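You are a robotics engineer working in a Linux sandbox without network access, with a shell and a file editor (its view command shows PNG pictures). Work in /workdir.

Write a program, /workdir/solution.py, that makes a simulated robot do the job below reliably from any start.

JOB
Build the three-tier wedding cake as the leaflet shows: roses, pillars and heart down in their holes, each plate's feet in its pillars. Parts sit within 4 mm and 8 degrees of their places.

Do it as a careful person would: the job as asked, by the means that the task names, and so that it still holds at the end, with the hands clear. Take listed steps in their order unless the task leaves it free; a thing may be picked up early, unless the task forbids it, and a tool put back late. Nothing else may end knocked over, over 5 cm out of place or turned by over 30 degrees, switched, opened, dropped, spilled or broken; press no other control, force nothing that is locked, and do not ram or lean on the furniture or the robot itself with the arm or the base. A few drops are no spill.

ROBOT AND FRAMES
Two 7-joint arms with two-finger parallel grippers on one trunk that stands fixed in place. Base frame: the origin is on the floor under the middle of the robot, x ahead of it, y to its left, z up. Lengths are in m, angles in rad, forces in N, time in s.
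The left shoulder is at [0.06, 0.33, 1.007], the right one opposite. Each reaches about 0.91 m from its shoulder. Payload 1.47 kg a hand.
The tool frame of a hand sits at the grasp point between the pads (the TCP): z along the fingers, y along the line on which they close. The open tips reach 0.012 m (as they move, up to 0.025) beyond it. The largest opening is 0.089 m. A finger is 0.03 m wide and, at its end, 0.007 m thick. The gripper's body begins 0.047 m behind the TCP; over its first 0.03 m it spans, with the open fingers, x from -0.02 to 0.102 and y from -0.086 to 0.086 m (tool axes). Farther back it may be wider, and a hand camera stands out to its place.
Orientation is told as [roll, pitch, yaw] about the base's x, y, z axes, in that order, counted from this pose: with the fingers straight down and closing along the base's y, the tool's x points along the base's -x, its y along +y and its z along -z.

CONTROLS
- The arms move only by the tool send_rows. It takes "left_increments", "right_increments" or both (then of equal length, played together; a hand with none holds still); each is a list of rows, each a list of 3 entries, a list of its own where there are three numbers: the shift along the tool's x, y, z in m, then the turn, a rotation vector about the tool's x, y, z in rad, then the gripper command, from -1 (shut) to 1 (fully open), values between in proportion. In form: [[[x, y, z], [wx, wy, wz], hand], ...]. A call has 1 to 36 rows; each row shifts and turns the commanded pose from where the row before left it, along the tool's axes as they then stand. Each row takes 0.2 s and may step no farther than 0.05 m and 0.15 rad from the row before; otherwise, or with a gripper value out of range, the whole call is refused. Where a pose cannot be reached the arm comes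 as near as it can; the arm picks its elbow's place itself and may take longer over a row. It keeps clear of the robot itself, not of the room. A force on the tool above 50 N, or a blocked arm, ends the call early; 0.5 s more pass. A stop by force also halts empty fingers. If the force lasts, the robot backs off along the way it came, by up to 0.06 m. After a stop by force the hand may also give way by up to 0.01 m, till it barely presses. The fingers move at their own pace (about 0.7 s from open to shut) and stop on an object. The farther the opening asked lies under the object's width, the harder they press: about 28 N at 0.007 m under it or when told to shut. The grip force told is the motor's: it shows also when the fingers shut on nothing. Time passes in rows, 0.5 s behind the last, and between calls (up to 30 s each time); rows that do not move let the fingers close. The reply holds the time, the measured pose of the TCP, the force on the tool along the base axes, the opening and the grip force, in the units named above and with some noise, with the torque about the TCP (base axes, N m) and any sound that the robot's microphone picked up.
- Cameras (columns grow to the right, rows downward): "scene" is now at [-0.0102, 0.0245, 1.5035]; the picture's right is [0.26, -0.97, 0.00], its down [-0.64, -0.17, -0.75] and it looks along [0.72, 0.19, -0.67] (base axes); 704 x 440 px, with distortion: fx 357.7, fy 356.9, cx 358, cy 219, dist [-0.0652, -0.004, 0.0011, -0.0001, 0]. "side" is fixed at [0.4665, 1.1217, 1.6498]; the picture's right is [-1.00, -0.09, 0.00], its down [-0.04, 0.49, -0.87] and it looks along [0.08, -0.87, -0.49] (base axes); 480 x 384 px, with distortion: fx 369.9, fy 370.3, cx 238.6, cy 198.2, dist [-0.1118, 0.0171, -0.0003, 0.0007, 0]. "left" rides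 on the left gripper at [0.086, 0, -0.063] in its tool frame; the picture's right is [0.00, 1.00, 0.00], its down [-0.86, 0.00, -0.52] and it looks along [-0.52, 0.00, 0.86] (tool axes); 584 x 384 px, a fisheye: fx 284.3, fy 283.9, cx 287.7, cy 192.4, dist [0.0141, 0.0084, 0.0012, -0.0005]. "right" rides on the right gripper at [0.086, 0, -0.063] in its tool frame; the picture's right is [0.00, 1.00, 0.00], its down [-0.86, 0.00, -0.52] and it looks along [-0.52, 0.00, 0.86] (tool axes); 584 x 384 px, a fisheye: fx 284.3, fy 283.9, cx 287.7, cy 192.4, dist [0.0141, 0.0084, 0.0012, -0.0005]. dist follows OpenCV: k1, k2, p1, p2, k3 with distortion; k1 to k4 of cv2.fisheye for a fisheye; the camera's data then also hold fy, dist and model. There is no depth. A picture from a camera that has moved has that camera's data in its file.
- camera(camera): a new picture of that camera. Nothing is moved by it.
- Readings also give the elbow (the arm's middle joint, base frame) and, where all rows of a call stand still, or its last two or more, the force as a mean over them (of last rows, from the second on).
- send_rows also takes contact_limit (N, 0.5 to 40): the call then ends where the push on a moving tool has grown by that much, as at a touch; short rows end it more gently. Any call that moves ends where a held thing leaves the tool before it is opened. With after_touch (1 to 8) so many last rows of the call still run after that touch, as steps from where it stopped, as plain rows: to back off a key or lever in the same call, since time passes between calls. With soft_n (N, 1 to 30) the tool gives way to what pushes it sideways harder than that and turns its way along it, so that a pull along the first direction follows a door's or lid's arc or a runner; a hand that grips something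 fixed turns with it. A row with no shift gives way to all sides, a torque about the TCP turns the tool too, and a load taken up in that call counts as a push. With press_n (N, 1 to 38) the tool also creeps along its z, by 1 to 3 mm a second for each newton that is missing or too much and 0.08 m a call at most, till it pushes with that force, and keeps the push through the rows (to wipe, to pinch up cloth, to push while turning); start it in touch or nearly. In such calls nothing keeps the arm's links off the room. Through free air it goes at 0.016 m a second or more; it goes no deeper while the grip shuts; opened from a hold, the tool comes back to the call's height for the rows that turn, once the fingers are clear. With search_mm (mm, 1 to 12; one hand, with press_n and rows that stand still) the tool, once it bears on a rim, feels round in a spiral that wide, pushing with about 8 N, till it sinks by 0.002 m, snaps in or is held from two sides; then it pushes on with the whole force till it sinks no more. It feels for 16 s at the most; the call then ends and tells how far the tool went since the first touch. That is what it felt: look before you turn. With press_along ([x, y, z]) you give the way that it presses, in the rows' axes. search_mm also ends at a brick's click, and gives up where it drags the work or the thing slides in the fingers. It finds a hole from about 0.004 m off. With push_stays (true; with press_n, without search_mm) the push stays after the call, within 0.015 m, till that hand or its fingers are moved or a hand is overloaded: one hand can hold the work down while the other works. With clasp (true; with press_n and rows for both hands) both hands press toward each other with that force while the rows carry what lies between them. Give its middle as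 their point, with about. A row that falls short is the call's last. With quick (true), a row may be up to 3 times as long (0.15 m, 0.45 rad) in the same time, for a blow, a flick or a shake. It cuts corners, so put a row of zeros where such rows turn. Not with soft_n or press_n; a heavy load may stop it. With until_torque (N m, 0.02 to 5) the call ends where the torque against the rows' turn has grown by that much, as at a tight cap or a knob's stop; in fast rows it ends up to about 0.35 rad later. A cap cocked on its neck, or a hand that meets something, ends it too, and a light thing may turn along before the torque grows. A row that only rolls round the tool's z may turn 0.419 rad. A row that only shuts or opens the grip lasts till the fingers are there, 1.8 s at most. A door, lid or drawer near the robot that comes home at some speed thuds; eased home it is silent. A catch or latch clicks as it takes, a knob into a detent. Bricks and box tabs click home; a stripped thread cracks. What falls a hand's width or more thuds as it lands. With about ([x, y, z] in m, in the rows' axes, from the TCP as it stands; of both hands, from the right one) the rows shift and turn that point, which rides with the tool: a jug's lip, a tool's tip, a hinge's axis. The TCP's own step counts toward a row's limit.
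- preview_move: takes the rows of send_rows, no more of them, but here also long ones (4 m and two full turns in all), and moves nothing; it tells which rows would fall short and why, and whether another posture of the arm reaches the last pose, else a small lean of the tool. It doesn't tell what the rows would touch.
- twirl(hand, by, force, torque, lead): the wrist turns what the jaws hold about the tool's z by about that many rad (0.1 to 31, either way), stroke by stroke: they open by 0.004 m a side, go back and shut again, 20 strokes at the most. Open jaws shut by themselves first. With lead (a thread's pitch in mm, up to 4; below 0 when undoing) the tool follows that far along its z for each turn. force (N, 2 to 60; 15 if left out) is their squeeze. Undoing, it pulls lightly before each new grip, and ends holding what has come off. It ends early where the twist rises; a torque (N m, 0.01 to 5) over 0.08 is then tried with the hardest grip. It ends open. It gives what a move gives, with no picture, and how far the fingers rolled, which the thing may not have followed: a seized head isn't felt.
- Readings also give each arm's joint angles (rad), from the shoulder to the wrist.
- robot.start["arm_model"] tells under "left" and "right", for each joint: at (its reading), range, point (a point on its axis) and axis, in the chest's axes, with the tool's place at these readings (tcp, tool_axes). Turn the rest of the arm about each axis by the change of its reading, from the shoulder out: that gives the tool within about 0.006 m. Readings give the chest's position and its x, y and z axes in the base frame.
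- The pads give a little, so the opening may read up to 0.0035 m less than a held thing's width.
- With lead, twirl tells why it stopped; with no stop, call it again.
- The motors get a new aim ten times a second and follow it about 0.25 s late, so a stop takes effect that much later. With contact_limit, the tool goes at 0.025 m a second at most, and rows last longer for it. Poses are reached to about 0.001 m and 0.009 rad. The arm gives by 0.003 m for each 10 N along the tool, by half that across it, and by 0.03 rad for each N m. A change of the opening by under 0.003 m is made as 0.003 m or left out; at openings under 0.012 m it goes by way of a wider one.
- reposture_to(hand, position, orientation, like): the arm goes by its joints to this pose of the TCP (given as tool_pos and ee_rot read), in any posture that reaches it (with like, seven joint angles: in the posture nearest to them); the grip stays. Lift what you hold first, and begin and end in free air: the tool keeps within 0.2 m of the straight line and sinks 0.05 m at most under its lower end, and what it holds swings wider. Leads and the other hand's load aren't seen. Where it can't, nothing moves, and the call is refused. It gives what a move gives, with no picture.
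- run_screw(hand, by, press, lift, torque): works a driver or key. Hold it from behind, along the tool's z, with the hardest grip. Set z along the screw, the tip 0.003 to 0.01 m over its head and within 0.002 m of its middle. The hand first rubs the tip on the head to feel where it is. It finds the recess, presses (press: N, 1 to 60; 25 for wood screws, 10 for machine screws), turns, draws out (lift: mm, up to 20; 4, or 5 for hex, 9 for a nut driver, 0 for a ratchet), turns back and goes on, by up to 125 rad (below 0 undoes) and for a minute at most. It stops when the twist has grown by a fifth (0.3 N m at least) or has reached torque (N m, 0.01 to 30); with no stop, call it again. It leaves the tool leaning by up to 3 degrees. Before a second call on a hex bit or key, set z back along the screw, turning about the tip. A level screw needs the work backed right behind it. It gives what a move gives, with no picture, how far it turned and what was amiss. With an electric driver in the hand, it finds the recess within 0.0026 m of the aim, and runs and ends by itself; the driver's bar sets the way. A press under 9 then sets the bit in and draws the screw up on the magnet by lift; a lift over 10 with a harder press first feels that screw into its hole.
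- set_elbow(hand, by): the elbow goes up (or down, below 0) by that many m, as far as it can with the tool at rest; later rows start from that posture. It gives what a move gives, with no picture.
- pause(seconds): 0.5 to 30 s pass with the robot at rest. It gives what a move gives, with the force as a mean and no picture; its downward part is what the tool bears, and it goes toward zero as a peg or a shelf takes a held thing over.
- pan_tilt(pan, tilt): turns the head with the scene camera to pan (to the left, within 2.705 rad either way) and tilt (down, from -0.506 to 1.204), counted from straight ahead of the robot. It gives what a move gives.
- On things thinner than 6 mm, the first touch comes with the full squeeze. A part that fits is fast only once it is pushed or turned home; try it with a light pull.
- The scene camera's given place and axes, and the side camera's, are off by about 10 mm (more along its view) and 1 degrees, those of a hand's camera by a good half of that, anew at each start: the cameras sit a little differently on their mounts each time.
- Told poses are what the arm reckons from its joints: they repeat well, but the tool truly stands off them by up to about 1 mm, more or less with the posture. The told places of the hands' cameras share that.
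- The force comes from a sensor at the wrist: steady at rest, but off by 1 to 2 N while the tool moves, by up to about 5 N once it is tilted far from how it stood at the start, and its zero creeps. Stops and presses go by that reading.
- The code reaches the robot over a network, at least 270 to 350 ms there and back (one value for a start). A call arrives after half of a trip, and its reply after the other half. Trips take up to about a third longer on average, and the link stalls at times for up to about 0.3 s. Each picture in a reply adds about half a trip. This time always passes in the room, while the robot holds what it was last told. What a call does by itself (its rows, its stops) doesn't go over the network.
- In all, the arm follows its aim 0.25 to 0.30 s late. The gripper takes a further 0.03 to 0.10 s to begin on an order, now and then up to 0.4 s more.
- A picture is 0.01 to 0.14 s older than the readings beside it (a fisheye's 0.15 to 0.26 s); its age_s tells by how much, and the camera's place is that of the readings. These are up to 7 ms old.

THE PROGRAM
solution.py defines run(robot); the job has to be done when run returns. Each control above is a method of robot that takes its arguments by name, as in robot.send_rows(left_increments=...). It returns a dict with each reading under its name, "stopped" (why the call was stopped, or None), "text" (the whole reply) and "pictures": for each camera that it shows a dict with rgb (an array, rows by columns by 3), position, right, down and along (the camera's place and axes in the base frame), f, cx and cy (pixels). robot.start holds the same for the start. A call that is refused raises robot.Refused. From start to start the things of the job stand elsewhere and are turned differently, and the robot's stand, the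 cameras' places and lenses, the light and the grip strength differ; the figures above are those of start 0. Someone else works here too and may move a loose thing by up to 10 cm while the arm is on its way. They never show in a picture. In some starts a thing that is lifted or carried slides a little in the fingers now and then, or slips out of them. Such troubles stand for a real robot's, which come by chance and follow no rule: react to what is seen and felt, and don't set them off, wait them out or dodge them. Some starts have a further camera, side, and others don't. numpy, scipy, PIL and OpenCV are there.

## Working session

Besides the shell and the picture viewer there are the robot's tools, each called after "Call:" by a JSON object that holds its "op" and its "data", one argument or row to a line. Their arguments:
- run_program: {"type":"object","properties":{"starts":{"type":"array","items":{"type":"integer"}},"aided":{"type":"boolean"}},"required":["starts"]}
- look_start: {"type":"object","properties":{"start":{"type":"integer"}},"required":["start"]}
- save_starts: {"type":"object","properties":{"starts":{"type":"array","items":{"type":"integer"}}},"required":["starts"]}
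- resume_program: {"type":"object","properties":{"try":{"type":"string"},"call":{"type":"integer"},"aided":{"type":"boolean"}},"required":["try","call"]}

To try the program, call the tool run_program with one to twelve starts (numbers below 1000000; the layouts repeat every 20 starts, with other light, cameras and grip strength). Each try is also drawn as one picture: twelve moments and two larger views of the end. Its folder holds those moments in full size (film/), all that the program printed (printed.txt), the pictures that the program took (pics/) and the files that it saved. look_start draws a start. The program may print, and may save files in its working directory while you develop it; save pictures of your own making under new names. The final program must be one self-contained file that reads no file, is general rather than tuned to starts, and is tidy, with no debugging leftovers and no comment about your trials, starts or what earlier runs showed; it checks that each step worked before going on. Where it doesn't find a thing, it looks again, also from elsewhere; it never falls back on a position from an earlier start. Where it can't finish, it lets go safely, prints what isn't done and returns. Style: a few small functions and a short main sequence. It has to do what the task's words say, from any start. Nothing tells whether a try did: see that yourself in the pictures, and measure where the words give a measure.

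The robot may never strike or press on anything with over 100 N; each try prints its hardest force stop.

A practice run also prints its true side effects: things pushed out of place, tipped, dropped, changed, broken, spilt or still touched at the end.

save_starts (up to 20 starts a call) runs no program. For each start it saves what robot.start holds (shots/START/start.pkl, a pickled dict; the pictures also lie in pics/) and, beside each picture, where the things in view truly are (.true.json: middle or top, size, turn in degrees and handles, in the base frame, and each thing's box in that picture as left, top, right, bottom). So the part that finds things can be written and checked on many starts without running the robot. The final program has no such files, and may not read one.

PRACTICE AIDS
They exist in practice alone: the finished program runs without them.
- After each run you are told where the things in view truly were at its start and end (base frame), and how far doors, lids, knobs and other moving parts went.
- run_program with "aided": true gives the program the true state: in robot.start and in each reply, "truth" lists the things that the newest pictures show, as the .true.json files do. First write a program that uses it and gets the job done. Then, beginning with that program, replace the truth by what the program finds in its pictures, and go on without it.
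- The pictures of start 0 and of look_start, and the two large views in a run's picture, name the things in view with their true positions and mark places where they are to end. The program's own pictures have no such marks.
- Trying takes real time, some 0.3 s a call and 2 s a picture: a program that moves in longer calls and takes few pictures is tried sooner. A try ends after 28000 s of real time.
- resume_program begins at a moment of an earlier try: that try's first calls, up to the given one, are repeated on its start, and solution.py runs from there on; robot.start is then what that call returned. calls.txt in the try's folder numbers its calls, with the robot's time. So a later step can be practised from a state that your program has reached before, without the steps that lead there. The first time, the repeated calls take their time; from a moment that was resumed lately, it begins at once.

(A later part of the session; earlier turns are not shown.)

Call:
{"op": "run_program", "data": {
  "starts": [58321,730442,16903,402768,97152,615437,33985,871259,24670,509113,186240,72566]
}}

```text
start 58321: the program ran to its end; ended at 785 s after 440 calls; force stops 0; side effects: none; picture: runs/070_start58321/film.png
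truly, at the start (base frame, m): bottom cake tier middle [0.775, 0.032, 0.779], turned -91.0 degrees; pink sugar rose middle [0.619, -0.371, 0.762], turned -91.0 degrees; pink sugar rose middle [0.62, -0.311, 0.762], turned -91.0 degrees; pink sugar rose middle [0.621, -0.251, 0.762], turned -91.0 degrees; pink sugar rose middle [0.622, -0.191, 0.762], turned -91.0 degrees; large red sugar rose middle [0.623, -0.131, 0.765], turned -91.0 degrees; long pillar middle [0.682, 0.208, 0.783], turned -91.0 degrees; long pillar middle [0.683, 0.27, 0.783], turned -91.0 degrees; long pillar middle [0.684, 0.332, 0.783], turned -91.0 degrees; long pillar middle [0.684, 0.394, 0.783], turned -91.0 degrees; middle cake tier middle [0.823, 0.296, 0.79], turned -91.0 degrees; small yellow sugar rose middle [0.689, -0.372, 0.76], turned -91.0 degrees; small yellow sugar rose middle [0.69, -0.312, 0.76], turned -91.0 degrees; small yellow sugar rose middle [0.691, -0.252, 0.76], turned -91.0 degrees; small yellow sugar rose middle [0.692, -0.192, 0.76], turned -91.0 degrees; short pillar middle [0.617, 0.209, 0.773], turned -91.0 degrees
truly, at the end (base frame, m): bottom cake tier middle [0.775, 0.032, 0.779], turned -91.0 degrees; pink sugar rose middle [0.696, 0.033, 0.822], turned -91.0 degrees; pink sugar rose middle [0.774, -0.047, 0.822], turned -91.0 degrees; pink sugar rose middle [0.776, 0.112, 0.822], turned -91.0 degrees; pink sugar rose middle [0.854, 0.031, 0.822], turned -90.0 degrees; large red sugar rose middle [0.775, 0.031, 0.825], turned -90.0 degrees; long pillar middle [0.811, -0.006, 0.843], turned -91.0 degrees; long pillar middle [0.812, 0.068, 0.843], turned -90.0 degrees; long pillar middle [0.737, -0.004, 0.843], turned -90.0 degrees; long pillar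 middle [0.738, 0.069, 0.843], turned -90.0 degrees; middle cake tier middle [0.775, 0.032, 0.913], turned -91.0 degrees; small yellow sugar rose middle [0.723, 0.034, 0.945], turned -91.0 degrees; small yellow sugar rose middle [0.774, -0.019, 0.945], turned -91.0 degrees; small yellow sugar rose middle [0.776, 0.085, 0.945], turned -90.0 degrees; short pillar middle [0.8, 0.007, 0.958], turned -91.0 degrees; short pillar middle [0.801, 0.058, 0.958], turned -90.0 degrees
The cake is built.

start 730442: the program ran to its end; ended at 818 s after 449 calls; force stops 0; side effects: none; picture: runs/070_start730442/film.png
truly, at the start (base frame, m): bottom cake tier middle [0.784, 0.051, 0.779], turned -88.0 degrees; pink sugar rose middle [0.645, -0.358, 0.762], turned -88.0 degrees; pink sugar rose middle [0.644, -0.298, 0.762], turned -88.0 degrees; pink sugar rose middle [0.642, -0.238, 0.762], turned -88.0 degrees; pink sugar rose middle [0.64, -0.178, 0.762], turned -88.0 degrees; large red sugar rose middle [0.639, -0.118, 0.765], turned -88.0 degrees; long pillar middle [0.684, 0.223, 0.783], turned -88.0 degrees; long pillar middle [0.682, 0.285, 0.783], turned -88.0 degrees; long pillar middle [0.68, 0.347, 0.783], turned -88.0 degrees; long pillar middle [0.679, 0.409, 0.783], turned -88.0 degrees; middle cake tier middle [0.821, 0.317, 0.79], turned -88.0 degrees; small yellow sugar rose middle [0.715, -0.356, 0.76], turned -88.0 degrees; small yellow sugar rose middle [0.714, -0.296, 0.76], turned -88.0 degrees; small yellow sugar rose middle [0.712, -0.236, 0.76], turned -88.0 degrees; small yellow sugar rose middle [0.71, -0.176, 0.76], turned -88.0 degrees; short pillar middle [0.619, 0.221, 0.773], turned -88.0 degrees
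truly, at the end (base frame, m): bottom cake tier middle [0.784, 0.051, 0.779], turned -88.0 degrees; pink sugar rose middle [0.705, 0.048, 0.822], turned -89.0 degrees; pink sugar rose middle [0.787, -0.028, 0.822], turned -89.0 degrees; pink sugar rose middle [0.782, 0.13, 0.822], turned -89.0 degrees; pink sugar rose middle [0.863, 0.054, 0.822], turned -88.0 degrees; large red sugar rose middle [0.784, 0.052, 0.825], turned -88.0 degrees; long pillar middle [0.822, 0.015, 0.843], turned -88.0 degrees; long pillar middle [0.82, 0.089, 0.843], turned -88.0 degrees; long pillar middle [0.748, 0.014, 0.843], turned -88.0 degrees; long pillar middle [0.746, 0.087, 0.843], turned -88.0 degrees; middle cake tier middle [0.784, 0.052, 0.913], turned -89.0 degrees; small yellow sugar rose middle [0.733, 0.051, 0.945], turned -88.0 degrees; small yellow sugar rose middle [0.786, 0.0, 0.945], turned -88.0 degrees; small yellow sugar rose middle [0.784, 0.104, 0.945], turned -84.0 degrees; short pillar middle [0.811, 0.027, 0.958], turned -89.0 degrees; short pillar middle [0.81, 0.078, 0.958], turned -89.0 degrees
The cake is built.

start 16903: the program ran to its end; ended at 817 s after 455 calls; force stops 0; side effects: none; picture: runs/070_start16903/film.png
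truly, at the start (base frame, m): bottom cake tier middle [0.776, 0.03, 0.779], turned -92.0 degrees; pink sugar rose middle [0.614, -0.37, 0.762], turned -92.0 degrees; pink sugar rose middle [0.615, -0.31, 0.762], turned -92.0 degrees; pink sugar rose middle [0.617, -0.25, 0.762], turned -92.0 degrees; pink sugar rose middle [0.619, -0.19, 0.762], turned -92.0 degrees; large red sugar rose middle [0.621, -0.13, 0.765], turned -92.0 degrees; long pillar middle [0.686, 0.208, 0.783], turned -92.0 degrees; long pillar middle [0.688, 0.27, 0.783], turned -92.0 degrees; long pillar middle [0.69, 0.332, 0.783], turned -92.0 degrees; long pillar middle [0.692, 0.394, 0.783], turned -92.0 degrees; middle cake tier middle [0.829, 0.294, 0.79], turned -92.0 degrees; small yellow sugar rose middle [0.684, -0.372, 0.76], turned -92.0 degrees; small yellow sugar rose middle [0.685, -0.312, 0.76], turned -92.0 degrees; small yellow sugar rose middle [0.687, -0.252, 0.76], turned -92.0 degrees; small yellow sugar rose middle [0.689, -0.192, 0.76], turned -92.0 degrees; short pillar middle [0.621, 0.21, 0.773], turned -92.0 degrees
truly, at the end (base frame, m): bottom cake tier middle [0.776, 0.03, 0.779], turned -92.0 degrees; pink sugar rose middle [0.698, 0.033, 0.822], turned -92.0 degrees; pink sugar rose middle [0.774, -0.048, 0.822], turned -92.0 degrees; pink sugar rose middle [0.779, 0.11, 0.822], turned -92.0 degrees; pink sugar rose middle [0.855, 0.028, 0.822], turned -90.0 degrees; large red sugar rose middle [0.776, 0.03, 0.825], turned -91.0 degrees; long pillar middle [0.812, -0.007, 0.843], turned -92.0 degrees; long pillar middle [0.814, 0.066, 0.843], turned -91.0 degrees; long pillar middle [0.739, -0.005, 0.843], turned -91.0 degrees; long pillar middle [0.741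, 0.069, 0.843], turned -91.0 degrees; middle cake tier middle [0.776, 0.032, 0.913], turned -92.0 degrees; small yellow sugar rose middle [0.725, 0.034, 0.945], turned -93.0 degrees; small yellow sugar rose middle [0.775, -0.02, 0.945], turned -92.0 degrees; small yellow sugar rose middle [0.778, 0.084, 0.945], turned -91.0 degrees; short pillar middle [0.801, 0.005, 0.958], turned -92.0 degrees; short pillar middle [0.802, 0.056, 0.958], turned -91.0 degrees
The cake is built.

start 402768: the program ran to its end; ended at 804 s after 436 calls; force stops 0; side effects: none; picture: runs/070_start402768/film.png
truly, at the start (base frame, m): bottom cake tier middle [0.775, 0.047, 0.779], turned -90.0 degrees; pink sugar rose middle [0.626, -0.358, 0.762], turned -90.0 degrees; pink sugar rose middle [0.626, -0.298, 0.762], turned -90.0 degrees; pink sugar rose middle [0.626, -0.238, 0.762], turned -90.0 degrees; pink sugar rose middle [0.626, -0.178, 0.762], turned -90.0 degrees; large red sugar rose middle [0.625, -0.118, 0.765], turned -90.0 degrees; long pillar middle [0.679, 0.222, 0.783], turned -90.0 degrees; long pillar middle [0.679, 0.284, 0.783], turned -90.0 degrees; long pillar middle [0.679, 0.346, 0.783], turned -90.0 degrees; long pillar middle [0.679, 0.408, 0.783], turned -90.0 degrees; middle cake tier middle [0.819, 0.312, 0.79], turned -90.0 degrees; small yellow sugar rose middle [0.696, -0.358, 0.76], turned -90.0 degrees; small yellow sugar rose middle [0.696, -0.298, 0.76], turned -90.0 degrees; small yellow sugar rose middle [0.696, -0.238, 0.76], turned -90.0 degrees; small yellow sugar rose middle [0.696, -0.178, 0.76], turned -90.0 degrees; short pillar middle [0.614, 0.222, 0.773], turned -90.0 degrees
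truly, at the end (base frame, m): bottom cake tier middle [0.775, 0.047, 0.779], turned -90.0 degrees; pink sugar rose middle [0.696, 0.047, 0.822], turned -90.0 degrees; pink sugar rose middle [0.776, -0.032, 0.822], turned -90.0 degrees; pink sugar rose middle [0.774, 0.127, 0.822], turned -90.0 degrees; pink sugar rose middle [0.854, 0.048, 0.822], turned -90.0 degrees; large red sugar rose middle [0.775, 0.047, 0.825], turned -90.0 degrees; long pillar middle [0.812, 0.01, 0.843], turned -90.0 degrees; long pillar middle [0.811, 0.084, 0.843], turned -90.0 degrees; long pillar middle [0.738, 0.01, 0.843], turned -89.0 degrees; long pillar middle [0.738, 0.084, 0.843], turned -89.0 degrees; middle cake tier middle [0.774, 0.047, 0.913], turned -90.0 degrees; small yellow sugar rose middle [0.722, 0.046, 0.945], turned -90.0 degrees; small yellow sugar rose middle [0.774, -0.005, 0.945], turned -89.0 degrees; small yellow sugar rose middle [0.773, 0.099, 0.945], turned -89.0 degrees; short pillar middle [0.8, 0.021, 0.958], turned -91.0 degrees; short pillar middle [0.8, 0.072, 0.958], turned -89.0 degrees
The cake is built.

start 97152: the program ran to its end; ended at 788 s after 432 calls; force stops 0; side effects: none; picture: runs/070_start97152/film.png
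truly, at the start (base frame, m): bottom cake tier middle [0.782, 0.041, 0.779], turned -92.0 degrees; pink sugar rose middle [0.619, -0.359, 0.762], turned -92.0 degrees; pink sugar rose middle [0.621, -0.299, 0.762], turned -92.0 degrees; pink sugar rose middle [0.623, -0.239, 0.762], turned -92.0 degrees; pink sugar rose middle [0.625, -0.179, 0.762], turned -92.0 degrees; large red sugar rose middle [0.627, -0.119, 0.765], turned -92.0 degrees; long pillar middle [0.693, 0.219, 0.783], turned -92.0 degrees; long pillar middle [0.695, 0.281, 0.783], turned -92.0 degrees; long pillar middle [0.697, 0.343, 0.783], turned -92.0 degrees; long pillar middle [0.699, 0.405, 0.783], turned -92.0 degrees; middle cake tier middle [0.836, 0.304, 0.79], turned -92.0 degrees; small yellow sugar rose middle [0.689, -0.361, 0.76], turned -92.0 degrees; small yellow sugar rose middle [0.691, -0.302, 0.76], turned -92.0 degrees; small yellow sugar rose middle [0.693, -0.242, 0.76], turned -92.0 degrees; small yellow sugar rose middle [0.695, -0.182, 0.76], turned -92.0 degrees; short pillar middle [0.628, 0.221, 0.773], turned -92.0 degrees
truly, at the end (base frame, m): bottom cake tier middle [0.782, 0.041, 0.779], turned -92.0 degrees; pink sugar rose middle [0.704, 0.044, 0.822], turned -91.0 degrees; pink sugar rose middle [0.78, -0.039, 0.822], turned -91.0 degrees; pink sugar rose middle [0.786, 0.12, 0.822], turned -92.0 degrees; pink sugar rose middle [0.862, 0.038, 0.822], turned -93.0 degrees; large red sugar rose middle [0.782, 0.041, 0.825], turned -92.0 degrees; long pillar middle [0.818, 0.002, 0.843], turned -92.0 degrees; long pillar middle [0.821, 0.076, 0.843], turned -92.0 degrees; long pillar middle [0.744, 0.005, 0.843], turned -78.0 degrees; long pillar middle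 [0.747, 0.079, 0.843], turned -92.0 degrees; middle cake tier middle [0.783, 0.04, 0.913], turned -92.0 degrees; small yellow sugar rose middle [0.731, 0.041, 0.945], turned -93.0 degrees; small yellow sugar rose middle [0.781, -0.012, 0.945], turned -92.0 degrees; small yellow sugar rose middle [0.785, 0.092, 0.945], turned -92.0 degrees; short pillar middle [0.808, 0.013, 0.958], turned -92.0 degrees; short pillar middle [0.757, 0.015, 0.958], turned -92.0 degrees
The cake is built.

start 615437: the program ran to its end; ended at 806 s after 445 calls; force stops 0; side effects: none; picture: runs/070_start615437/film.png
truly, at the start (base frame, m): bottom cake tier middle [0.785, 0.027, 0.779], turned -91.0 degrees; pink sugar rose middle [0.628, -0.375, 0.762], turned -91.0 degrees; pink sugar rose middle [0.629, -0.315, 0.762], turned -91.0 degrees; pink sugar rose middle [0.63, -0.255, 0.762], turned -91.0 degrees; pink sugar rose middle [0.631, -0.195, 0.762], turned -91.0 degrees; large red sugar rose middle [0.632, -0.135, 0.765], turned -91.0 degrees; long pillar middle [0.694, 0.204, 0.783], turned -91.0 degrees; long pillar middle [0.695, 0.266, 0.783], turned -91.0 degrees; long pillar middle [0.696, 0.328, 0.783], turned -91.0 degrees; long pillar middle [0.697, 0.39, 0.783], turned -91.0 degrees; middle cake tier middle [0.835, 0.291, 0.79], turned -91.0 degrees; small yellow sugar rose middle [0.698, -0.377, 0.76], turned -91.0 degrees; small yellow sugar rose middle [0.699, -0.317, 0.76], turned -91.0 degrees; small yellow sugar rose middle [0.7, -0.257, 0.76], turned -91.0 degrees; small yellow sugar rose middle [0.701, -0.197, 0.76], turned -91.0 degrees; short pillar middle [0.629, 0.205, 0.773], turned -91.0 degrees
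truly, at the end (base frame, m): bottom cake tier middle [0.785, 0.027, 0.779], turned -91.0 degrees; pink sugar rose middle [0.707, 0.029, 0.822], turned -92.0 degrees; pink sugar rose middle [0.784, -0.051, 0.822], turned -92.0 degrees; pink sugar rose middle [0.787, 0.107, 0.822], turned -92.0 degrees; pink sugar rose middle [0.865, 0.026, 0.822], turned -89.0 degrees; large red sugar rose middle [0.785, 0.026, 0.825], turned -90.0 degrees; long pillar middle [0.822, -0.011, 0.843], turned -91.0 degrees; long pillar middle [0.823, 0.064, 0.843], turned -92.0 degrees; long pillar middle [0.748, -0.009, 0.843], turned -91.0 degrees; long pillar middle [0.749, 0.065, 0.843], turned -90.0 degrees; middle cake tier middle [0.785, 0.027, 0.913], turned -91.0 degrees; small yellow sugar rose middle [0.733, 0.027, 0.945], turned -91.0 degrees; small yellow sugar rose middle [0.785, -0.024, 0.945], turned -91.0 degrees; small yellow sugar rose middle [0.786, 0.079, 0.945], turned -90.0 degrees; short pillar middle [0.811, 0.001, 0.958], turned -92.0 degrees; short pillar middle [0.812, 0.052, 0.958], turned -90.0 degrees
The cake is built.

start 33985: the program ran to its end; ended at 782 s after 446 calls; force stops 0; side effects: none; picture: runs/070_start33985/film.png
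truly, at the start (base frame, m): bottom cake tier middle [0.777, 0.035, 0.779], turned -90.0 degrees; pink sugar rose middle [0.627, -0.37, 0.762], turned -90.0 degrees; pink sugar rose middle [0.627, -0.31, 0.762], turned -90.0 degrees; pink sugar rose middle [0.627, -0.25, 0.762], turned -90.0 degrees; pink sugar rose middle [0.627, -0.19, 0.762], turned -90.0 degrees; large red sugar rose middle [0.627, -0.13, 0.765], turned -90.0 degrees; long pillar middle [0.682, 0.21, 0.783], turned -90.0 degrees; long pillar middle [0.682, 0.272, 0.783], turned -90.0 degrees; long pillar middle [0.682, 0.334, 0.783], turned -90.0 degrees; long pillar middle [0.682, 0.396, 0.783], turned -90.0 degrees; middle cake tier middle [0.822, 0.3, 0.79], turned -90.0 degrees; small yellow sugar rose middle [0.697, -0.37, 0.76], turned -90.0 degrees; small yellow sugar rose middle [0.697, -0.31, 0.76], turned -90.0 degrees; small yellow sugar rose middle [0.697, -0.25, 0.76], turned -90.0 degrees; small yellow sugar rose middle [0.697, -0.19, 0.76], turned -90.0 degrees; short pillar middle [0.617, 0.21, 0.773], turned -90.0 degrees
truly, at the end (base frame, m): bottom cake tier middle [0.777, 0.035, 0.779], turned -90.0 degrees; pink sugar rose middle [0.699, 0.035, 0.822], turned -91.0 degrees; pink sugar rose middle [0.777, -0.044, 0.822], turned -90.0 degrees; pink sugar rose middle [0.778, 0.114, 0.822], turned -91.0 degrees; pink sugar rose middle [0.857, 0.035, 0.822], turned -91.0 degrees; large red sugar rose middle [0.777, 0.035, 0.825], turned -90.0 degrees; long pillar middle [0.814, -0.002, 0.843], turned -91.0 degrees; long pillar middle [0.814, 0.072, 0.843], turned -90.0 degrees; long pillar middle [0.74, -0.002, 0.843], turned -90.0 degrees; long pillar middle [0.74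, 0.072, 0.843], turned -89.0 degrees; middle cake tier middle [0.777, 0.035, 0.913], turned -90.0 degrees; small yellow sugar rose middle [0.725, 0.035, 0.945], turned -92.0 degrees; small yellow sugar rose middle [0.778, -0.016, 0.945], turned -91.0 degrees; small yellow sugar rose middle [0.777, 0.087, 0.945], turned -90.0 degrees; short pillar middle [0.803, 0.009, 0.958], turned -105.0 degrees; short pillar middle [0.803, 0.06, 0.958], turned -89.0 degrees
The cake is built.

start 871259: the program ran to its end; ended at 778 s after 436 calls; force stops 0; side effects: none; picture: runs/070_start871259/film.png
truly, at the start (base frame, m): bottom cake tier middle [0.774, 0.04, 0.779], turned -90.0 degrees; pink sugar rose middle [0.622, -0.364, 0.762], turned -90.0 degrees; pink sugar rose middle [0.622, -0.304, 0.762], turned -90.0 degrees; pink sugar rose middle [0.622, -0.244, 0.762], turned -90.0 degrees; pink sugar rose middle [0.623, -0.184, 0.762], turned -90.0 degrees; large red sugar rose middle [0.623, -0.124, 0.765], turned -90.0 degrees; long pillar middle [0.68, 0.215, 0.783], turned -90.0 degrees; long pillar middle [0.681, 0.277, 0.783], turned -90.0 degrees; long pillar middle [0.681, 0.339, 0.783], turned -90.0 degrees; long pillar middle [0.682, 0.401, 0.783], turned -90.0 degrees; middle cake tier middle [0.821, 0.304, 0.79], turned -90.0 degrees; small yellow sugar rose middle [0.692, -0.365, 0.76], turned -90.0 degrees; small yellow sugar rose middle [0.692, -0.305, 0.76], turned -90.0 degrees; small yellow sugar rose middle [0.692, -0.245, 0.76], turned -90.0 degrees; small yellow sugar rose middle [0.693, -0.185, 0.76], turned -90.0 degrees; short pillar middle [0.615, 0.216, 0.773], turned -90.0 degrees
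truly, at the end (base frame, m): bottom cake tier middle [0.774, 0.04, 0.779], turned -90.0 degrees; pink sugar rose middle [0.696, 0.041, 0.822], turned -93.0 degrees; pink sugar rose middle [0.774, -0.039, 0.822], turned -91.0 degrees; pink sugar rose middle [0.775, 0.119, 0.822], turned -90.0 degrees; pink sugar rose middle [0.853, 0.04, 0.822], turned -94.0 degrees; long pillar middle [0.811, 0.003, 0.843], turned -90.0 degrees; long pillar middle [0.812, 0.077, 0.843], turned -90.0 degrees; long pillar middle [0.738, 0.003, 0.843], turned -90.0 degrees; long pillar middle [0.738, 0.077, 0.843], turned -90.0 degrees; middle cake tier middle [0.776, 0.04, 0.913], turned -90.0 degrees; small yellow sugar rose middle [0.724, 0.041, 0.945], turned -93.0 degrees; small yellow sugar rose middle [0.775, -0.011, 0.945], turned -90.0 degrees; small yellow sugar rose middle [0.776, 0.092, 0.945], turned -88.0 degrees; short pillar middle [0.801, 0.014, 0.958], turned -92.0 degrees; short pillar middle [0.802, 0.065, 0.958], turned -90.0 degrees; short pillar middle [0.75, 0.015, 0.958], turned -90.0 degrees
The cake is built.

start 24670: the program ran to its end; ended at 830 s after 435 calls; force stops 0; side effects: none; picture: runs/070_start24670/film.png
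truly, at the start (base frame, m): bottom cake tier middle [0.781, 0.055, 0.779], turned -89.0 degrees; pink sugar rose middle [0.637, -0.353, 0.762], turned -89.0 degrees; pink sugar rose middle [0.636, -0.293, 0.762], turned -89.0 degrees; pink sugar rose middle [0.636, -0.233, 0.762], turned -89.0 degrees; pink sugar rose middle [0.635, -0.173, 0.762], turned -89.0 degrees; large red sugar rose middle [0.634, -0.113, 0.765], turned -89.0 degrees; long pillar middle [0.683, 0.228, 0.783], turned -89.0 degrees; long pillar middle [0.682, 0.29, 0.783], turned -89.0 degrees; long pillar middle [0.681, 0.352, 0.783], turned -89.0 degrees; long pillar middle [0.68, 0.414, 0.783], turned -89.0 degrees; middle cake tier middle [0.822, 0.32, 0.79], turned -89.0 degrees; small yellow sugar rose middle [0.707, -0.352, 0.76], turned -89.0 degrees; small yellow sugar rose middle [0.706, -0.292, 0.76], turned -89.0 degrees; small yellow sugar rose middle [0.706, -0.232, 0.76], turned -89.0 degrees; small yellow sugar rose middle [0.705, -0.172, 0.76], turned -89.0 degrees; short pillar middle [0.618, 0.227, 0.773], turned -89.0 degrees
truly, at the end (base frame, m): bottom cake tier middle [0.781, 0.055, 0.779], turned -89.0 degrees; pink sugar rose middle [0.703, 0.053, 0.822], turned -89.0 degrees; pink sugar rose middle [0.783, -0.024, 0.822], turned -89.0 degrees; pink sugar rose middle [0.78, 0.134, 0.822], turned -90.0 degrees; pink sugar rose middle [0.86, 0.056, 0.822], turned -89.0 degrees; large red sugar rose middle [0.781, 0.054, 0.825], turned -87.0 degrees; long pillar middle [0.819, 0.018, 0.843], turned -88.0 degrees; long pillar middle [0.818, 0.092, 0.843], turned -89.0 degrees; long pillar middle [0.745, 0.017, 0.843], turned -89.0 degrees; long pillar middle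 [0.744, 0.091, 0.843], turned -89.0 degrees; middle cake tier middle [0.782, 0.055, 0.913], turned -89.0 degrees; small yellow sugar rose middle [0.73, 0.054, 0.945], turned -89.0 degrees; small yellow sugar rose middle [0.782, 0.003, 0.945], turned -88.0 degrees; small yellow sugar rose middle [0.781, 0.107, 0.945], turned -85.0 degrees; short pillar middle [0.808, 0.03, 0.958], turned -89.0 degrees; short pillar middle [0.807, 0.081, 0.958], turned -89.0 degrees
The cake is built.

start 509113: the program ran to its end; ended at 822 s after 434 calls; force stops 0; side effects: none; picture: runs/070_start509113/film.png
truly, at the start (base frame, m): bottom cake tier middle [0.78, 0.03, 0.779], turned -89.0 degrees; pink sugar rose middle [0.638, -0.378, 0.762], turned -89.0 degrees; pink sugar rose middle [0.637, -0.318, 0.762], turned -89.0 degrees; pink sugar rose middle [0.636, -0.258, 0.762], turned -89.0 degrees; pink sugar rose middle [0.634, -0.198, 0.762], turned -89.0 degrees; large red sugar rose middle [0.633, -0.138, 0.765], turned -89.0 degrees; long pillar middle [0.681, 0.203, 0.783], turned -89.0 degrees; long pillar middle [0.68, 0.265, 0.783], turned -89.0 degrees; long pillar middle [0.679, 0.327, 0.783], turned -89.0 degrees; long pillar middle [0.678, 0.389, 0.783], turned -89.0 degrees; middle cake tier middle [0.82, 0.296, 0.79], turned -89.0 degrees; small yellow sugar rose middle [0.708, -0.377, 0.76], turned -89.0 degrees; small yellow sugar rose middle [0.707, -0.317, 0.76], turned -89.0 degrees; small yellow sugar rose middle [0.706, -0.257, 0.76], turned -89.0 degrees; small yellow sugar rose middle [0.704, -0.197, 0.76], turned -89.0 degrees; short pillar middle [0.616, 0.202, 0.773], turned -89.0 degrees
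truly, at the end (base frame, m): bottom cake tier middle [0.78, 0.03, 0.779], turned -89.0 degrees; pink sugar rose middle [0.701, 0.028, 0.822], turned -89.0 degrees; pink sugar rose middle [0.782, -0.049, 0.822], turned -89.0 degrees; pink sugar rose middle [0.778, 0.109, 0.822], turned -89.0 degrees; pink sugar rose middle [0.859, 0.032, 0.822], turned -88.0 degrees; large red sugar rose middle [0.78, 0.029, 0.825], turned -85.0 degrees; long pillar middle [0.817, -0.006, 0.843], turned -89.0 degrees; long pillar middle [0.816, 0.068, 0.843], turned -89.0 degrees; long pillar middle [0.744, -0.007, 0.843], turned -90.0 degrees; long pillar middle [0.743, 0.066, 0.843], turned -87.0 degrees; middle cake tier middle [0.78, 0.03, 0.913], turned -89.0 degrees; small yellow sugar rose middle [0.728, 0.029, 0.945], turned -89.0 degrees; small yellow sugar rose middle [0.781, -0.022, 0.945], turned -90.0 degrees; small yellow sugar rose middle [0.778, 0.082, 0.945], turned -88.0 degrees; short pillar middle [0.806, 0.005, 0.958], turned -91.0 degrees; short pillar middle [0.805, 0.056, 0.958], turned -80.0 degrees
The cake is built.

start 186240: the program ran to its end; ended at 643 s after 397 calls; force stops 0; side effects: rose pink on the floor; picture: runs/070_start186240/film.png
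truly, at the start (base frame, m): bottom cake tier middle [0.777, 0.056, 0.779], turned -90.0 degrees; pink sugar rose middle [0.626, -0.348, 0.762], turned -90.0 degrees; pink sugar rose middle [0.626, -0.288, 0.762], turned -90.0 degrees; pink sugar rose middle [0.626, -0.228, 0.762], turned -90.0 degrees; pink sugar rose middle [0.627, -0.168, 0.762], turned -90.0 degrees; large red sugar rose middle [0.627, -0.108, 0.765], turned -90.0 degrees; long pillar middle [0.683, 0.232, 0.783], turned -90.0 degrees; long pillar middle [0.683, 0.294, 0.783], turned -90.0 degrees; long pillar middle [0.683, 0.356, 0.783], turned -90.0 degrees; long pillar middle [0.683, 0.418, 0.783], turned -90.0 degrees; middle cake tier middle [0.823, 0.321, 0.79], turned -90.0 degrees; small yellow sugar rose middle [0.696, -0.348, 0.76], turned -90.0 degrees; small yellow sugar rose middle [0.696, -0.288, 0.76], turned -90.0 degrees; small yellow sugar rose middle [0.696, -0.228, 0.76], turned -90.0 degrees; small yellow sugar rose middle [0.697, -0.168, 0.76], turned -90.0 degrees; short pillar middle [0.618, 0.232, 0.773], turned -90.0 degrees
truly, at the end (base frame, m): bottom cake tier middle [0.778, 0.056, 0.779], turned -90.0 degrees; pink sugar rose middle [0.626, -0.348, 0.762], turned -90.0 degrees; pink sugar rose middle [0.626, -0.288, 0.762], turned -90.0 degrees; pink sugar rose middle [0.46, -0.128, 0.014], turned -151.0 degrees; pink sugar rose middle [0.857, 0.056, 0.822], turned -169.0 degrees; large red sugar rose middle [0.627, -0.108, 0.765], turned -90.0 degrees; long pillar middle [0.683, 0.232, 0.783], turned -90.0 degrees; long pillar middle [0.683, 0.294, 0.783], turned -90.0 degrees; long pillar middle [0.683, 0.356, 0.783], turned -90.0 degrees; long pillar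 middle [0.683, 0.418, 0.783], turned -90.0 degrees; middle cake tier middle [0.823, 0.321, 0.79], turned -90.0 degrees; small yellow sugar rose middle [0.696, -0.348, 0.76], turned -90.0 degrees; small yellow sugar rose middle [0.696, -0.288, 0.76], turned -90.0 degrees; small yellow sugar rose middle [0.697, -0.228, 0.76], turned -90.0 degrees; small yellow sugar rose middle [0.697, -0.168, 0.76], turned -90.0 degrees; short pillar middle [0.618, 0.232, 0.773], turned -90.0 degrees
Trouble: the right arm did not arrive (out of reach)
Trouble: no hand can bring the pink rose to its hole
Trouble: the pink rose did not go into its hole
Trouble: no hand can bring the pink rose to its hole
Trouble: the pink rose did not go into its hole
Trouble: no hand can bring the pink rose to its hole
Not in place: 1 x red rose, 4 x pink rose, 4 x yellow rose, 1 x heart, 4 x long pillar, 4 x short pillar, middle tier, top tier

start 72566: the program ran to its end; ended at 829 s after 429 calls; force stops 0; side effects: none; picture: runs/070_start72566/film.png
truly, at the start (base frame, m): bottom cake tier middle [0.777, 0.03, 0.779], turned -89.0 degrees; pink sugar rose middle [0.631, -0.376, 0.762], turned -89.0 degrees; pink sugar rose middle [0.631, -0.316, 0.762], turned -89.0 degrees; pink sugar rose middle [0.63, -0.256, 0.762], turned -89.0 degrees; pink sugar rose middle [0.63, -0.196, 0.762], turned -89.0 degrees; large red sugar rose middle [0.629, -0.136, 0.765], turned -89.0 degrees; long pillar middle [0.681, 0.205, 0.783], turned -89.0 degrees; long pillar middle [0.68, 0.267, 0.783], turned -89.0 degrees; long pillar middle [0.68, 0.329, 0.783], turned -89.0 degrees; long pillar middle [0.679, 0.391, 0.783], turned -89.0 degrees; middle cake tier middle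 [0.82, 0.296, 0.79], turned -89.0 degrees; small yellow sugar rose middle [0.701, -0.375, 0.76], turned -89.0 degrees; small yellow sugar rose middle [0.701, -0.315, 0.76], turned -89.0 degrees; small yellow sugar rose middle [0.7, -0.255, 0.76], turned -89.0 degrees; small yellow sugar rose middle [0.7, -0.195, 0.76], turned -89.0 degrees; short pillar middle [0.616, 0.204, 0.773], turned -89.0 degrees
truly, at the end (base frame, m): bottom cake tier middle [0.777, 0.03, 0.779], turned -89.0 degrees; pink sugar rose middle [0.699, 0.03, 0.822], turned -90.0 degrees; pink sugar rose middle [0.778, -0.048, 0.822], turned -90.0 degrees; pink sugar rose middle [0.777, 0.11, 0.822], turned -90.0 degrees; pink sugar rose middle [0.857, 0.032, 0.822], turned -90.0 degrees; large red sugar rose middle [0.778, 0.031, 0.825], turned -89.0 degrees; long pillar middle [0.815, -0.006, 0.843], turned -90.0 degrees; long pillar middle [0.814, 0.067, 0.843], turned -90.0 degrees; long pillar middle [0.741, -0.007, 0.843], turned -90.0 degrees; long pillar middle [0.741, 0.067, 0.843], turned -88.0 degrees; middle cake tier middle [0.778, 0.031, 0.913], turned -90.0 degrees; small yellow sugar rose middle [0.726, 0.031, 0.945], turned -90.0 degrees; small yellow sugar rose middle [0.779, -0.021, 0.945], turned -91.0 degrees; small yellow sugar rose middle [0.779, 0.082, 0.945], turned -89.0 degrees; short pillar middle [0.804, 0.005, 0.958], turned -91.0 degrees; short pillar middle [0.805, 0.056, 0.958], turned -77.0 degrees
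The cake is built.
```

View /workdir/runs/070_start186240/film.png

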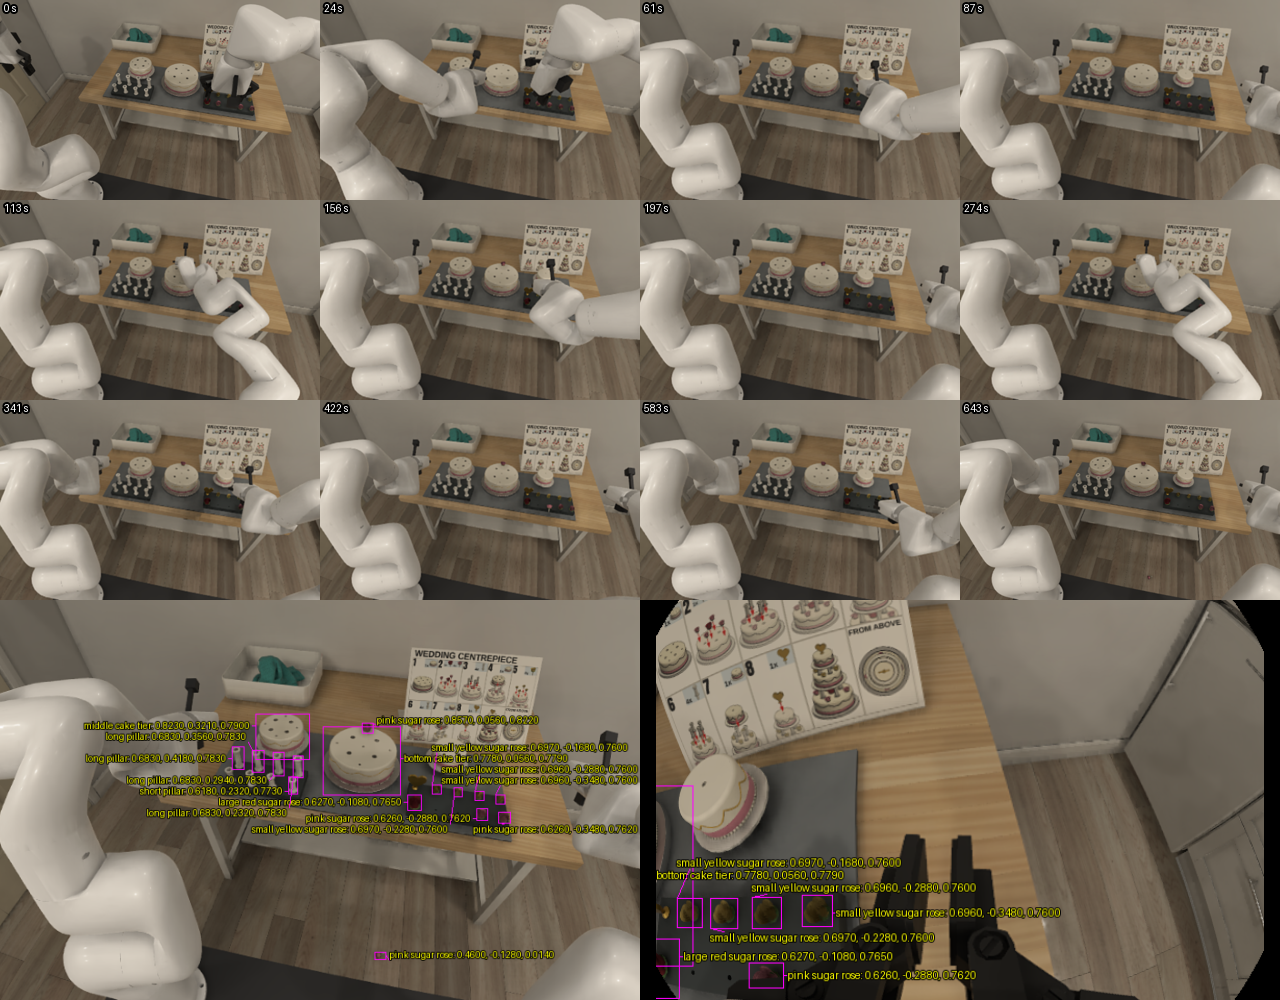

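```bash
cd /workdir && md5sum solution.py && cat runs/070_start186240/printed.txt && sed -n 1,130p runs/070_start186240/calls.txt | awk '{printf "%s:%s:%s  ", $1,$2,$4} END {print ""}' && ls runs/070_start186240/pics | grep png | tr '\n' ' ' && cat mk.sh && cat src/z_dev.py
```

```text
370e00a2d2fa36467f5d4ae2a41d680f  solution.py
Trouble: the right arm did not arrive (out of reach)
Trouble: no hand can bring the pink rose to its hole
Trouble: the pink rose did not go into its hole
Trouble: no hand can bring the pink rose to its hole
Trouble: the pink rose did not go into its hole
Trouble: no hand can bring the pink rose to its hole
Not in place: 1 x red rose, 4 x pink rose, 4 x yellow rose, 1 x heart, 4 x long pillar, 4 x short pillar, middle tier, top tier
1:1.5:send_rows  2:6.3:send_rows  3:8.0:send_rows  4:13.0:send_rows  5:15.0:reposture_to  6:17.3:reposture_to  7:18.3:send_rows  8:18.6:camera  9:21.0:reposture_to  10:22.1:send_rows  11:22.4:camera  12:24.2:reposture_to  13:25.2:send_rows  14:25.5:camera  15:27.9:reposture_to  16:28.9:send_rows  17:29.2:camera  18:31.6:send_rows  19:31.8:camera  20:35.0:send_rows  21:35.3:camera  22:37.5:send_rows  23:37.8:camera  24:40.3:send_rows  25:40.6:camera  26:42.4:send_rows  27:42.7:camera  28:44.8:send_rows  29:48.6:reposture_to  30:49.6:send_rows  31:51.6:reposture_to  32:53.9:reposture_to  33:54.9:send_rows  34:55.2:camera  35:57.5:reposture_to  36:58.5:send_rows  37:58.8:camera  38:60.9:reposture_to  39:61.9:send_rows  40:62.2:camera  41:64.4:reposture_to  42:65.5:send_rows  43:65.7:camera  44:67.9:send_rows  45:68.2:camera  46:71.4:send_rows  47:71.7:camera  48:74.7:send_rows  49:75.0:camera  50:76.9:send_rows  51:77.2:camera  52:79.3:send_rows  53:79.6:camera  54:81.8:send_rows  55:86.1:reposture_to  56:87.1:send_rows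  57:93.6:reposture_to  58:94.6:send_rows  59:96.0:send_rows  60:96.5:camera  61:98.5:send_rows  62:100.2:send_rows  63:101.8:send_rows  64:103.6:send_rows  65:105.8:reposture_to  66:107.0:send_rows  67:107.3:camera  68:109.5:send_rows  69:113.1:send_rows  70:114.1:send_rows  71:116.2:send_rows  72:117.4:send_rows  73:119.3:send_rows  74:120.6:send_rows  75:121.8:send_rows  76:123.8:send_rows  77:126.3:reposture_to  78:127.3:send_rows  79:128.6:send_rows  80:130.0:send_rows  81:132.1:reposture_to  82:133.1:send_rows  83:133.4:camera  84:135.9:reposture_to  85:137.0:send_rows  86:137.2:camera  87:139.4:reposture_to  88:140.4:send_rows  89:140.7:camera  90:142.9:reposture_to  91:144.0:send_rows  92:146.9:reposture_to  93:147.9:send_rows  94:148.2:camera  95:151.2:reposture_to  96:152.2:send_rows  97:152.5:camera  98:154.9:reposture_to  99:155.9:send_rows  100:156.2:camera  101:159.5:reposture_to  102:160.5:send_rows  103:166.7:send_rows  104:168.0:send_rows  105:169.3:send_rows  106:170.5:send_rows  107:172.2:reposture_to  108:173.3:send_rows  109:173.6:camera  110:176.3:reposture_to  111:177.3:send_rows  112:177.6:camera  113:179.8:reposture_to  114:180.9:send_rows  115:181.2:camera  116:183.7:reposture_to  117:184.7:send_rows  118:186.9:reposture_to  119:187.9:send_rows  120:188.2:camera  121:190.7:reposture_to  122:191.7:send_rows  123:192.0:camera  124:193.8:reposture_to  125:194.8:send_rows  126:195.1:camera  127:197.2:reposture_to  128:198.3:send_rows  129:204.4:reposture_to  130:205.4:send_rows  
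000_left.png 000_right.png 000_scene.png 000_side.png 011_left.png 014_left.png 018_left.png 021_left.png 024_left.png 027_left.png 029_left.png 032_left.png 034_left.png 043_right.png 046_right.png 050_right.png 053_right.png 056_right.png 058_right.png 061_right.png 063_right.png 065_right.png 075_right.png 084_right.png 104_left.png 107_left.png 111_left.png 117_right.png 120_right.png 124_right.png 134_left.png 138_left.png 141_left.png 147_right.png 150_right.png 153_right.png 160_right.png 168_right.png 269_left.png 272_left.png 275_left.png 281_right.png 284_right.png 287_right.png 297_left.png 300_left.png 303_left.png 309_right.png 312_right.png 315_right.png 321_right.png 329_right.png 424_left.png 427_left.png 431_left.png 436_right.png 439_right.png 442_right.png #!/bin/bash
# mk.sh [final|extra.py]
cd /workdir/src
if [ "$1" = final ]; then cat [a-y]_*.py | grep -v '# DEV$' > ../solution.py; else cat [a-z]_*.py $1 > ../solution.py; fi
cd ..; python -c "import solution"; wc -l solution.py


import pickle  # DEV
np.set_printoptions(precision=4, suppress=True, linewidth=220)  # DEV
KEPT = [0]  # DEV
def log(*a):  # DEV
    with open("log.txt", "a") as f: print(*[round(float(x), 4) if isinstance(x, (float, np.floating)) else x for x in a], file=f)  # DEV
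def keep(hand, view):  # DEV
    KEPT[0] += 1; log("   picture", KEPT[0], hand.name)  # DEV
    pickle.dump(dict(picture=view.picture, name=hand.name, pose=hand.pose, gap=hand.gap, mount=hand.mount, offset=hand.offset, white=hand.white), open("v%03d.pkl" % KEPT[0], "wb"))  # DEV
RESUME = None  # DEV
def checkpoint(hands, name):  # DEV
    sc = hands[0].scene  # DEV
    d = dict(mat=sc.mat, stands=sc.stands, tiers=[(t.kind.name, t.at, t.axes, t.placed, {n: k.name for n, k in t.pegs.items()}) for t in sc.tiers.values()], pegs=[(p.kind.name, p.at, p.yaw) for p in sc.pegs],  # DEV
             hands=[(h.mount, h.offset, h.white, h.opening, h.arm.__dict__) for h in hands])  # DEV
    pickle.dump(d, open("state_%s.pkl" % name.replace(" ", "_"), "wb")); log("CHECKPOINT", name, max(h.reply["clock"] for h in hands))  # DEV
def resumed(robot):  # DEV
    import base64; d = pickle.loads(base64.b64decode(RESUME)); sc = Scene(); sc.mat, sc.stands = d["mat"], d["stands"]  # DEV
    K = {k.name: k for k in (RED, PINK, YELLOW, LONG, SHORT, HEART, BOTTOM, MIDDLE, TOP)}  # DEV
    for n, at, axes, placed, pegs in d["tiers"]: t = sc.tiers[K[n]] = Tier(K[n], at, 0); t.axes, t.placed, t.pegs = axes, placed, {i: K[k] for i, k in pegs.items()}; t.handled = placed and n != BOTTOM.name  # DEV
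    for n, at, yaw in d["pegs"]: p = Peg(K[n], at); p.yaw = yaw; sc.pegs.append(p)  # DEV
    sc.stands = [s for s in sc.stands if s[2] != 0.035] + [(*t.at[:2], t.kind.riser, sc.mat + RISER_HEIGHT) for t in sc.tiers.values() if not t.placed]  # DEV
    hands, reply = [], robot.pause(seconds=0.5)  # DEV
    for name, (mount, offset, white, opening, arm) in zip(("left", "right"), d["hands"]):  # DEV
        h = Hand.__new__(Hand); h.robot, h.name, h.scene, h.mount, h.offset, h.white, h.opening = robot, name, sc, mount, offset, white, opening  # DEV
        h.calibrated = True; h.arm = Arm.__new__(Arm); h.arm.__dict__ = arm; h.side = h.arm.side; h.load, h.load_points = None, np.zeros((0, 3)); h.read(reply); h.goal = h.pose; hands.append(h)  # DEV
    return hands  # DEV
def run_resumed(robot):  # DEV
    hands = resumed(robot); scene = hands[0].scene  # DEV
    for attempt in range(ATTEMPTS):  # DEV
        try:  # DEV
            if attempt: survey(hands, scene, attempt)  # DEV
            build(hands, scene); break  # DEV
        except (Trouble, robot.Refused) as trouble:  # DEV
            print("Trouble:", trouble); log("TROUBLE", trouble)  # DEV
            for hand in hands: hand.look()  # DEV
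            robot.camera(camera="scene")  # DEV
        finally:  # DEV
            withdraw(robot, hands)  # DEV
    report(scene)  # DEV
```

```bash
cd /workdir && grep -n "# DEV" src/[a-e]_*.py | cut -c1-230; cat dev/common.py | head -60; cat dev/lg.sh; ls src
```

```text
src/b_hand.py:110:        self.reply = reply  # DEV
src/b_hand.py:123:            log(self.name, "rows", len(rows), "at", self.place, "err", (self.place - self.goal[0]) * 1e3, "q", self.joints.round(2), "F", self.force, "gap", self.gap, "t", reply["clock"], "G", reply[self.name + "
src/b_hand.py:165:        log(self.name, "reposture", self.place, "err", (self.place - place) * 1e3, "q", self.joints.round(2), "dq", abs(self.joints - joints).max().round(2), "gap", self.gap, "t", self.reply["clock"], self.reply[
src/b_hand.py:202:        log("route falls short by", best[0])  # DEV
src/b_hand.py:215:            log("REFUSED reposture", stride)  # DEV
src/b_hand.py:241:        keep(self, view)  # DEV
src/c_sight.py:151:    log("fingertips", value)  # DEV
src/c_sight.py:187:    log(last.hand.name, "mount", fit.x[:6] * 1e3, "n", len(findings), "rms", np.sqrt(np.mean(fit.fun ** 2)), "max", abs(fit.fun).max())  # DEV
src/c_sight.py:227:        log("search", kind.name, value, place)  # DEV
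src/c_sight.py:258:        log("socket", value, (place - height * UP - near) * 1e3)  # DEV
src/c_sight.py:267:    log("blob", kind.name, share, (spots.mean(axis=0) - near) * 1e3 if len(spots) else "")  # DEV
src/c_sight.py:320:    log("garland", abs(wave), np.degrees(np.angle(wave) / 8))  # DEV
src/d_work.py:61:    log(hand.name, "bottom", tier.at, np.degrees(tier.yaw), "offset", (bottom.at - tier.at) * 1e3)  # DEV
src/d_work.py:84:    log("tiers", *[t.at for t in scene.tiers.values()])  # DEV
src/d_work.py:145:                log("plan", hand.name, np.degrees([tilt, pick, put]), [round(float(hand.gaps(p, peg_gap(peg.kind), peg).min()) * 1e3, 1) for p in poses])  # DEV
src/d_work.py:184:    hand.look()  # DEV
src/d_work.py:203:    log("refresh", len(sightings), (seen.at - tier.at) * 1e3, np.degrees(seen.yaw), misfit(seen, sightings).round(1))  # DEV
src/d_work.py:219:        log("probe", kind.name, (place - seated[0]) * 1e3, "short", short * 1e3, hand.force - free)  # DEV
src/d_work.py:236:        log("try", offset * 1e3)  # DEV
src/d_work.py:249:    log("=== peg", kind.name, peg.at, "->", tier.holes()[0][number])  # DEV
src/d_work.py:278:    checkpoint(hands, kinds[max(kinds)].name)  # DEV
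src/e_tier.py:59:    log("measured", tier.kind.name, tier.at, np.degrees(turn_of(tier.axes)), len(sightings), abs(misfit(tier, sightings)).max())  # DEV
src/e_tier.py:68:    log("sockets", value, shift * 1e3)  # DEV
src/e_tier.py:87:    log("lean", outline_score(view, best), outline_score(view, tier), best.at, np.degrees([np.arccos(best.axes[2, 2]), bearing(best.axes[:, 2])]))  # DEV
src/e_tier.py:114:    log("leaning", leaning.at, np.degrees([np.arccos(leaning.axes[2, 2]), bearing(leaning.axes[:, 2]), leaning.yaw]), [(np.degrees([o[1].heading, o[1].steep]).round().tolist(), o[1].bite, round(float(hand.gaps(o[
src/e_tier.py:126:    hand.look()  # DEV
src/e_tier.py:155:        hand.look()  # DEV
src/e_tier.py:160:        hand.look()  # DEV
src/e_tier.py:166:        log("NOTE bite", push, hand.gap) if push > 0.096 * rim.kind.plate or hand.gap > 0.0042 else None  # DEV
src/e_tier.py:181:        hand.look()  # DEV
src/e_tier.py:220:        log("  held", (hand.axes.T @ (seen.at - hand.place) * 1e3).round(1))  # DEV
src/e_tier.py:227:    hand.look()  # DEV
src/e_tier.py:234:        log("tier down", short * 1e3)  # DEV
src/e_tier.py:238:            log("tier error", (seen.at - goal.at) * 1e3)  # DEV
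src/e_tier.py:252:    log("=== tier", tier.kind.name)  # DEV
src/e_tier.py:271:    checkpoint(hands, tier.kind.name)  # DEV
src/e_tier.py:306:    if RESUME: return run_resumed(robot)  # DEV
src/e_tier.py:316:            log("TROUBLE", trouble)  # DEV
src/e_tier.py:317:            for hand in hands: hand.look()  # DEV
src/e_tier.py:318:            robot.camera(camera="scene")  # DEV
import sys,glob,json,pickle,types,numpy as np
sys.path.insert(0,'/workdir')
import solution as S
from solution import *
from multiprocessing import Pool
S.log=lambda *a:0
np.set_printoptions(precision=1,suppress=True,linewidth=220)
def make(lay):
    T=json.load(open(glob.glob('/workdir/shots/%d/pics/*scene*.true.json'%lay)[0]))['things']
    start=pickle.load(open('/workdir/shots/%d/start.pkl'%lay,'rb')); sc=Scene(); sc.mat=0.7382
    g=lambda n:[np.array(t['centre']) for t in T if n in t['name']]
    b=g('bottom')[0]; yaw=radians([t['yaw'] for t in T][0]+90); R=turned(yaw*UP)
    sc.tiers[BOTTOM]=Tier(BOTTOM,[*b[:2],0.8212],yaw)
    sc.tiers[MIDDLE]=Tier(MIDDLE,[*g('middle')[0][:2],sc.mat+.025+.06],yaw)
    sc.tiers[TOP]=Tier(TOP,np.r_[(b+R@[0.045,-0.235,0])[:2],sc.mat+.025+.056],yaw)
    seat=sc.mat+HOLDER_HEIGHT; off=R@[-0.065,0,0]
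    for k,ps in ((RED,g('red')),(PINK,g('pink')),(YELLOW,g('yellow')),(LONG,g('long')),(SHORT,[p+off for p in g('long')]),(HEART,[g('red')[0]+R@[.07,0,0]])):
        sc.pegs+=[Peg(k,[*p[:2],seat]) for p in ps]
    sc.pegs[-1].yaw=yaw
    sc.stands=[(*t.at[:2],t.kind.riser,sc.mat+.025) for t in sc.tiers.values() if not t.placed]+[(*p.at[:2],.038,seat) for p in sc.pegs]
    rb=types.SimpleNamespace(start=start); return [Hand(rb,n,sc) for n in('left','right')],sc
src=open('/workdir/dev/old060.py').read(); G={**S.__dict__,'Grip':namedtuple("Grip","hand pick put")}
exec(src[src.index('def best_axes('):src.index('def above(')],G); Grip=G['Grip']
def common(*a): return Grip(*S.plan_grip(*a))
plan_grip=G['plan_grip']
def job(lay):
    hands,sc=make(lay); rows=[]
    def place(hands,peg,tier,number):
        hole=tier.holes()[0][number]; r=[]
        for f in(plan_grip,common):
            G=f(hands,peg,hole,tier.yaw)
            if G is None: r+=[np.nan]*7; continue
            gp=lambda s,a:np.sort(G.hand.gaps(peg_pose(peg.kind,s,a),peg_gap(peg.kind),peg))[:2]*1e3
            r+=[np.degrees(bearing(G.pick[:,2])),np.degrees(bearing(G.put[:,2])),np.degrees(np.arccos(-G.pick[2,2])),*gp(peg.at,G.pick),*gp(hole,G.put)]
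        rows.append((peg.kind.name,r)); sc.pegs.remove(peg); tier.pegs[number]=peg.kind
    def ptier(hands,tier,below,pillar):
        tier.at=below.at+(pillar.height+tier.kind.height)*UP; tier.placed=tier.handled=True
    S.place_peg,S.place_tier,S.checkpoint=place,ptier,lambda *a:0
    S.build(hands,sc); return rows
if __name__=='__main__':
    R=Pool(2).map(job,range(20)); A=np.array([[r for _,r in rows] for rows in R])
    print('          pick put tilt gapsPick gapsPut (now | common); medians, then mins of the gaps')
    for i,(n,_) in enumerate(R[0]): print('%-13s'%n,np.nanmedian(A[:,i,:7],0),'|',np.nanmedian(A[:,i,7:],0),'| min now',A[:,i,[3,5]].min(0),'common',np.nanmin(A[:,i,[10,12]],0),'turn',abs(A[:,i,7]-A[:,i,8]).max().round(),'range',A[:,i,7].min().round(),A[:,i,7].max().round())
#!/bin/bash
# lg.sh run pattern nlines : compact log from the last match of pattern
awk -v p="$2" '$0~p{n=NR} {l[NR]=$0} END{for(i=n;i<=NR;i++)print l[i]}' /workdir/runs/$1/log.txt | sed -E 's/ q \[[^]]*\]//; s/(\.[0-9])[0-9]{3}( |\])/&/g; s/ +/ /g; s/stopped in row ([0-9]+) \([a-z ]+\): the force on the tool changed.*/TOUCH row \1/; s/^(l|r)(eft|ight) rows/\1/' | python3 -c "
import sys,re
out=[]
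for l in sys.stdin:
    l=re.sub(r'err \[([^]]*)\]',lambda m:'e['+' '.join('%.1f'%float(x) for x in m.group(1).split())+']',l.rstrip())
    if l.startswith(' picture') and out: out[-1]+=' #'+l.split()[1]
    elif not re.match(r'(left|right)_',l) and len(l)>2: out.append(l[:190])
print('\n'.join(out[:${3:-30}]))"
a_model.py
b_hand.py
c_sight.py
d_work.py
e_tier.py
x1.py
x10.py
x11.py
x12.py
x13.py
x14.py
x15.py
x16.py
x17.py
x2.py
x3.py
x4.py
x5.py
x6.py
x7.py
x8.py
x9.py
z_dev.py
```

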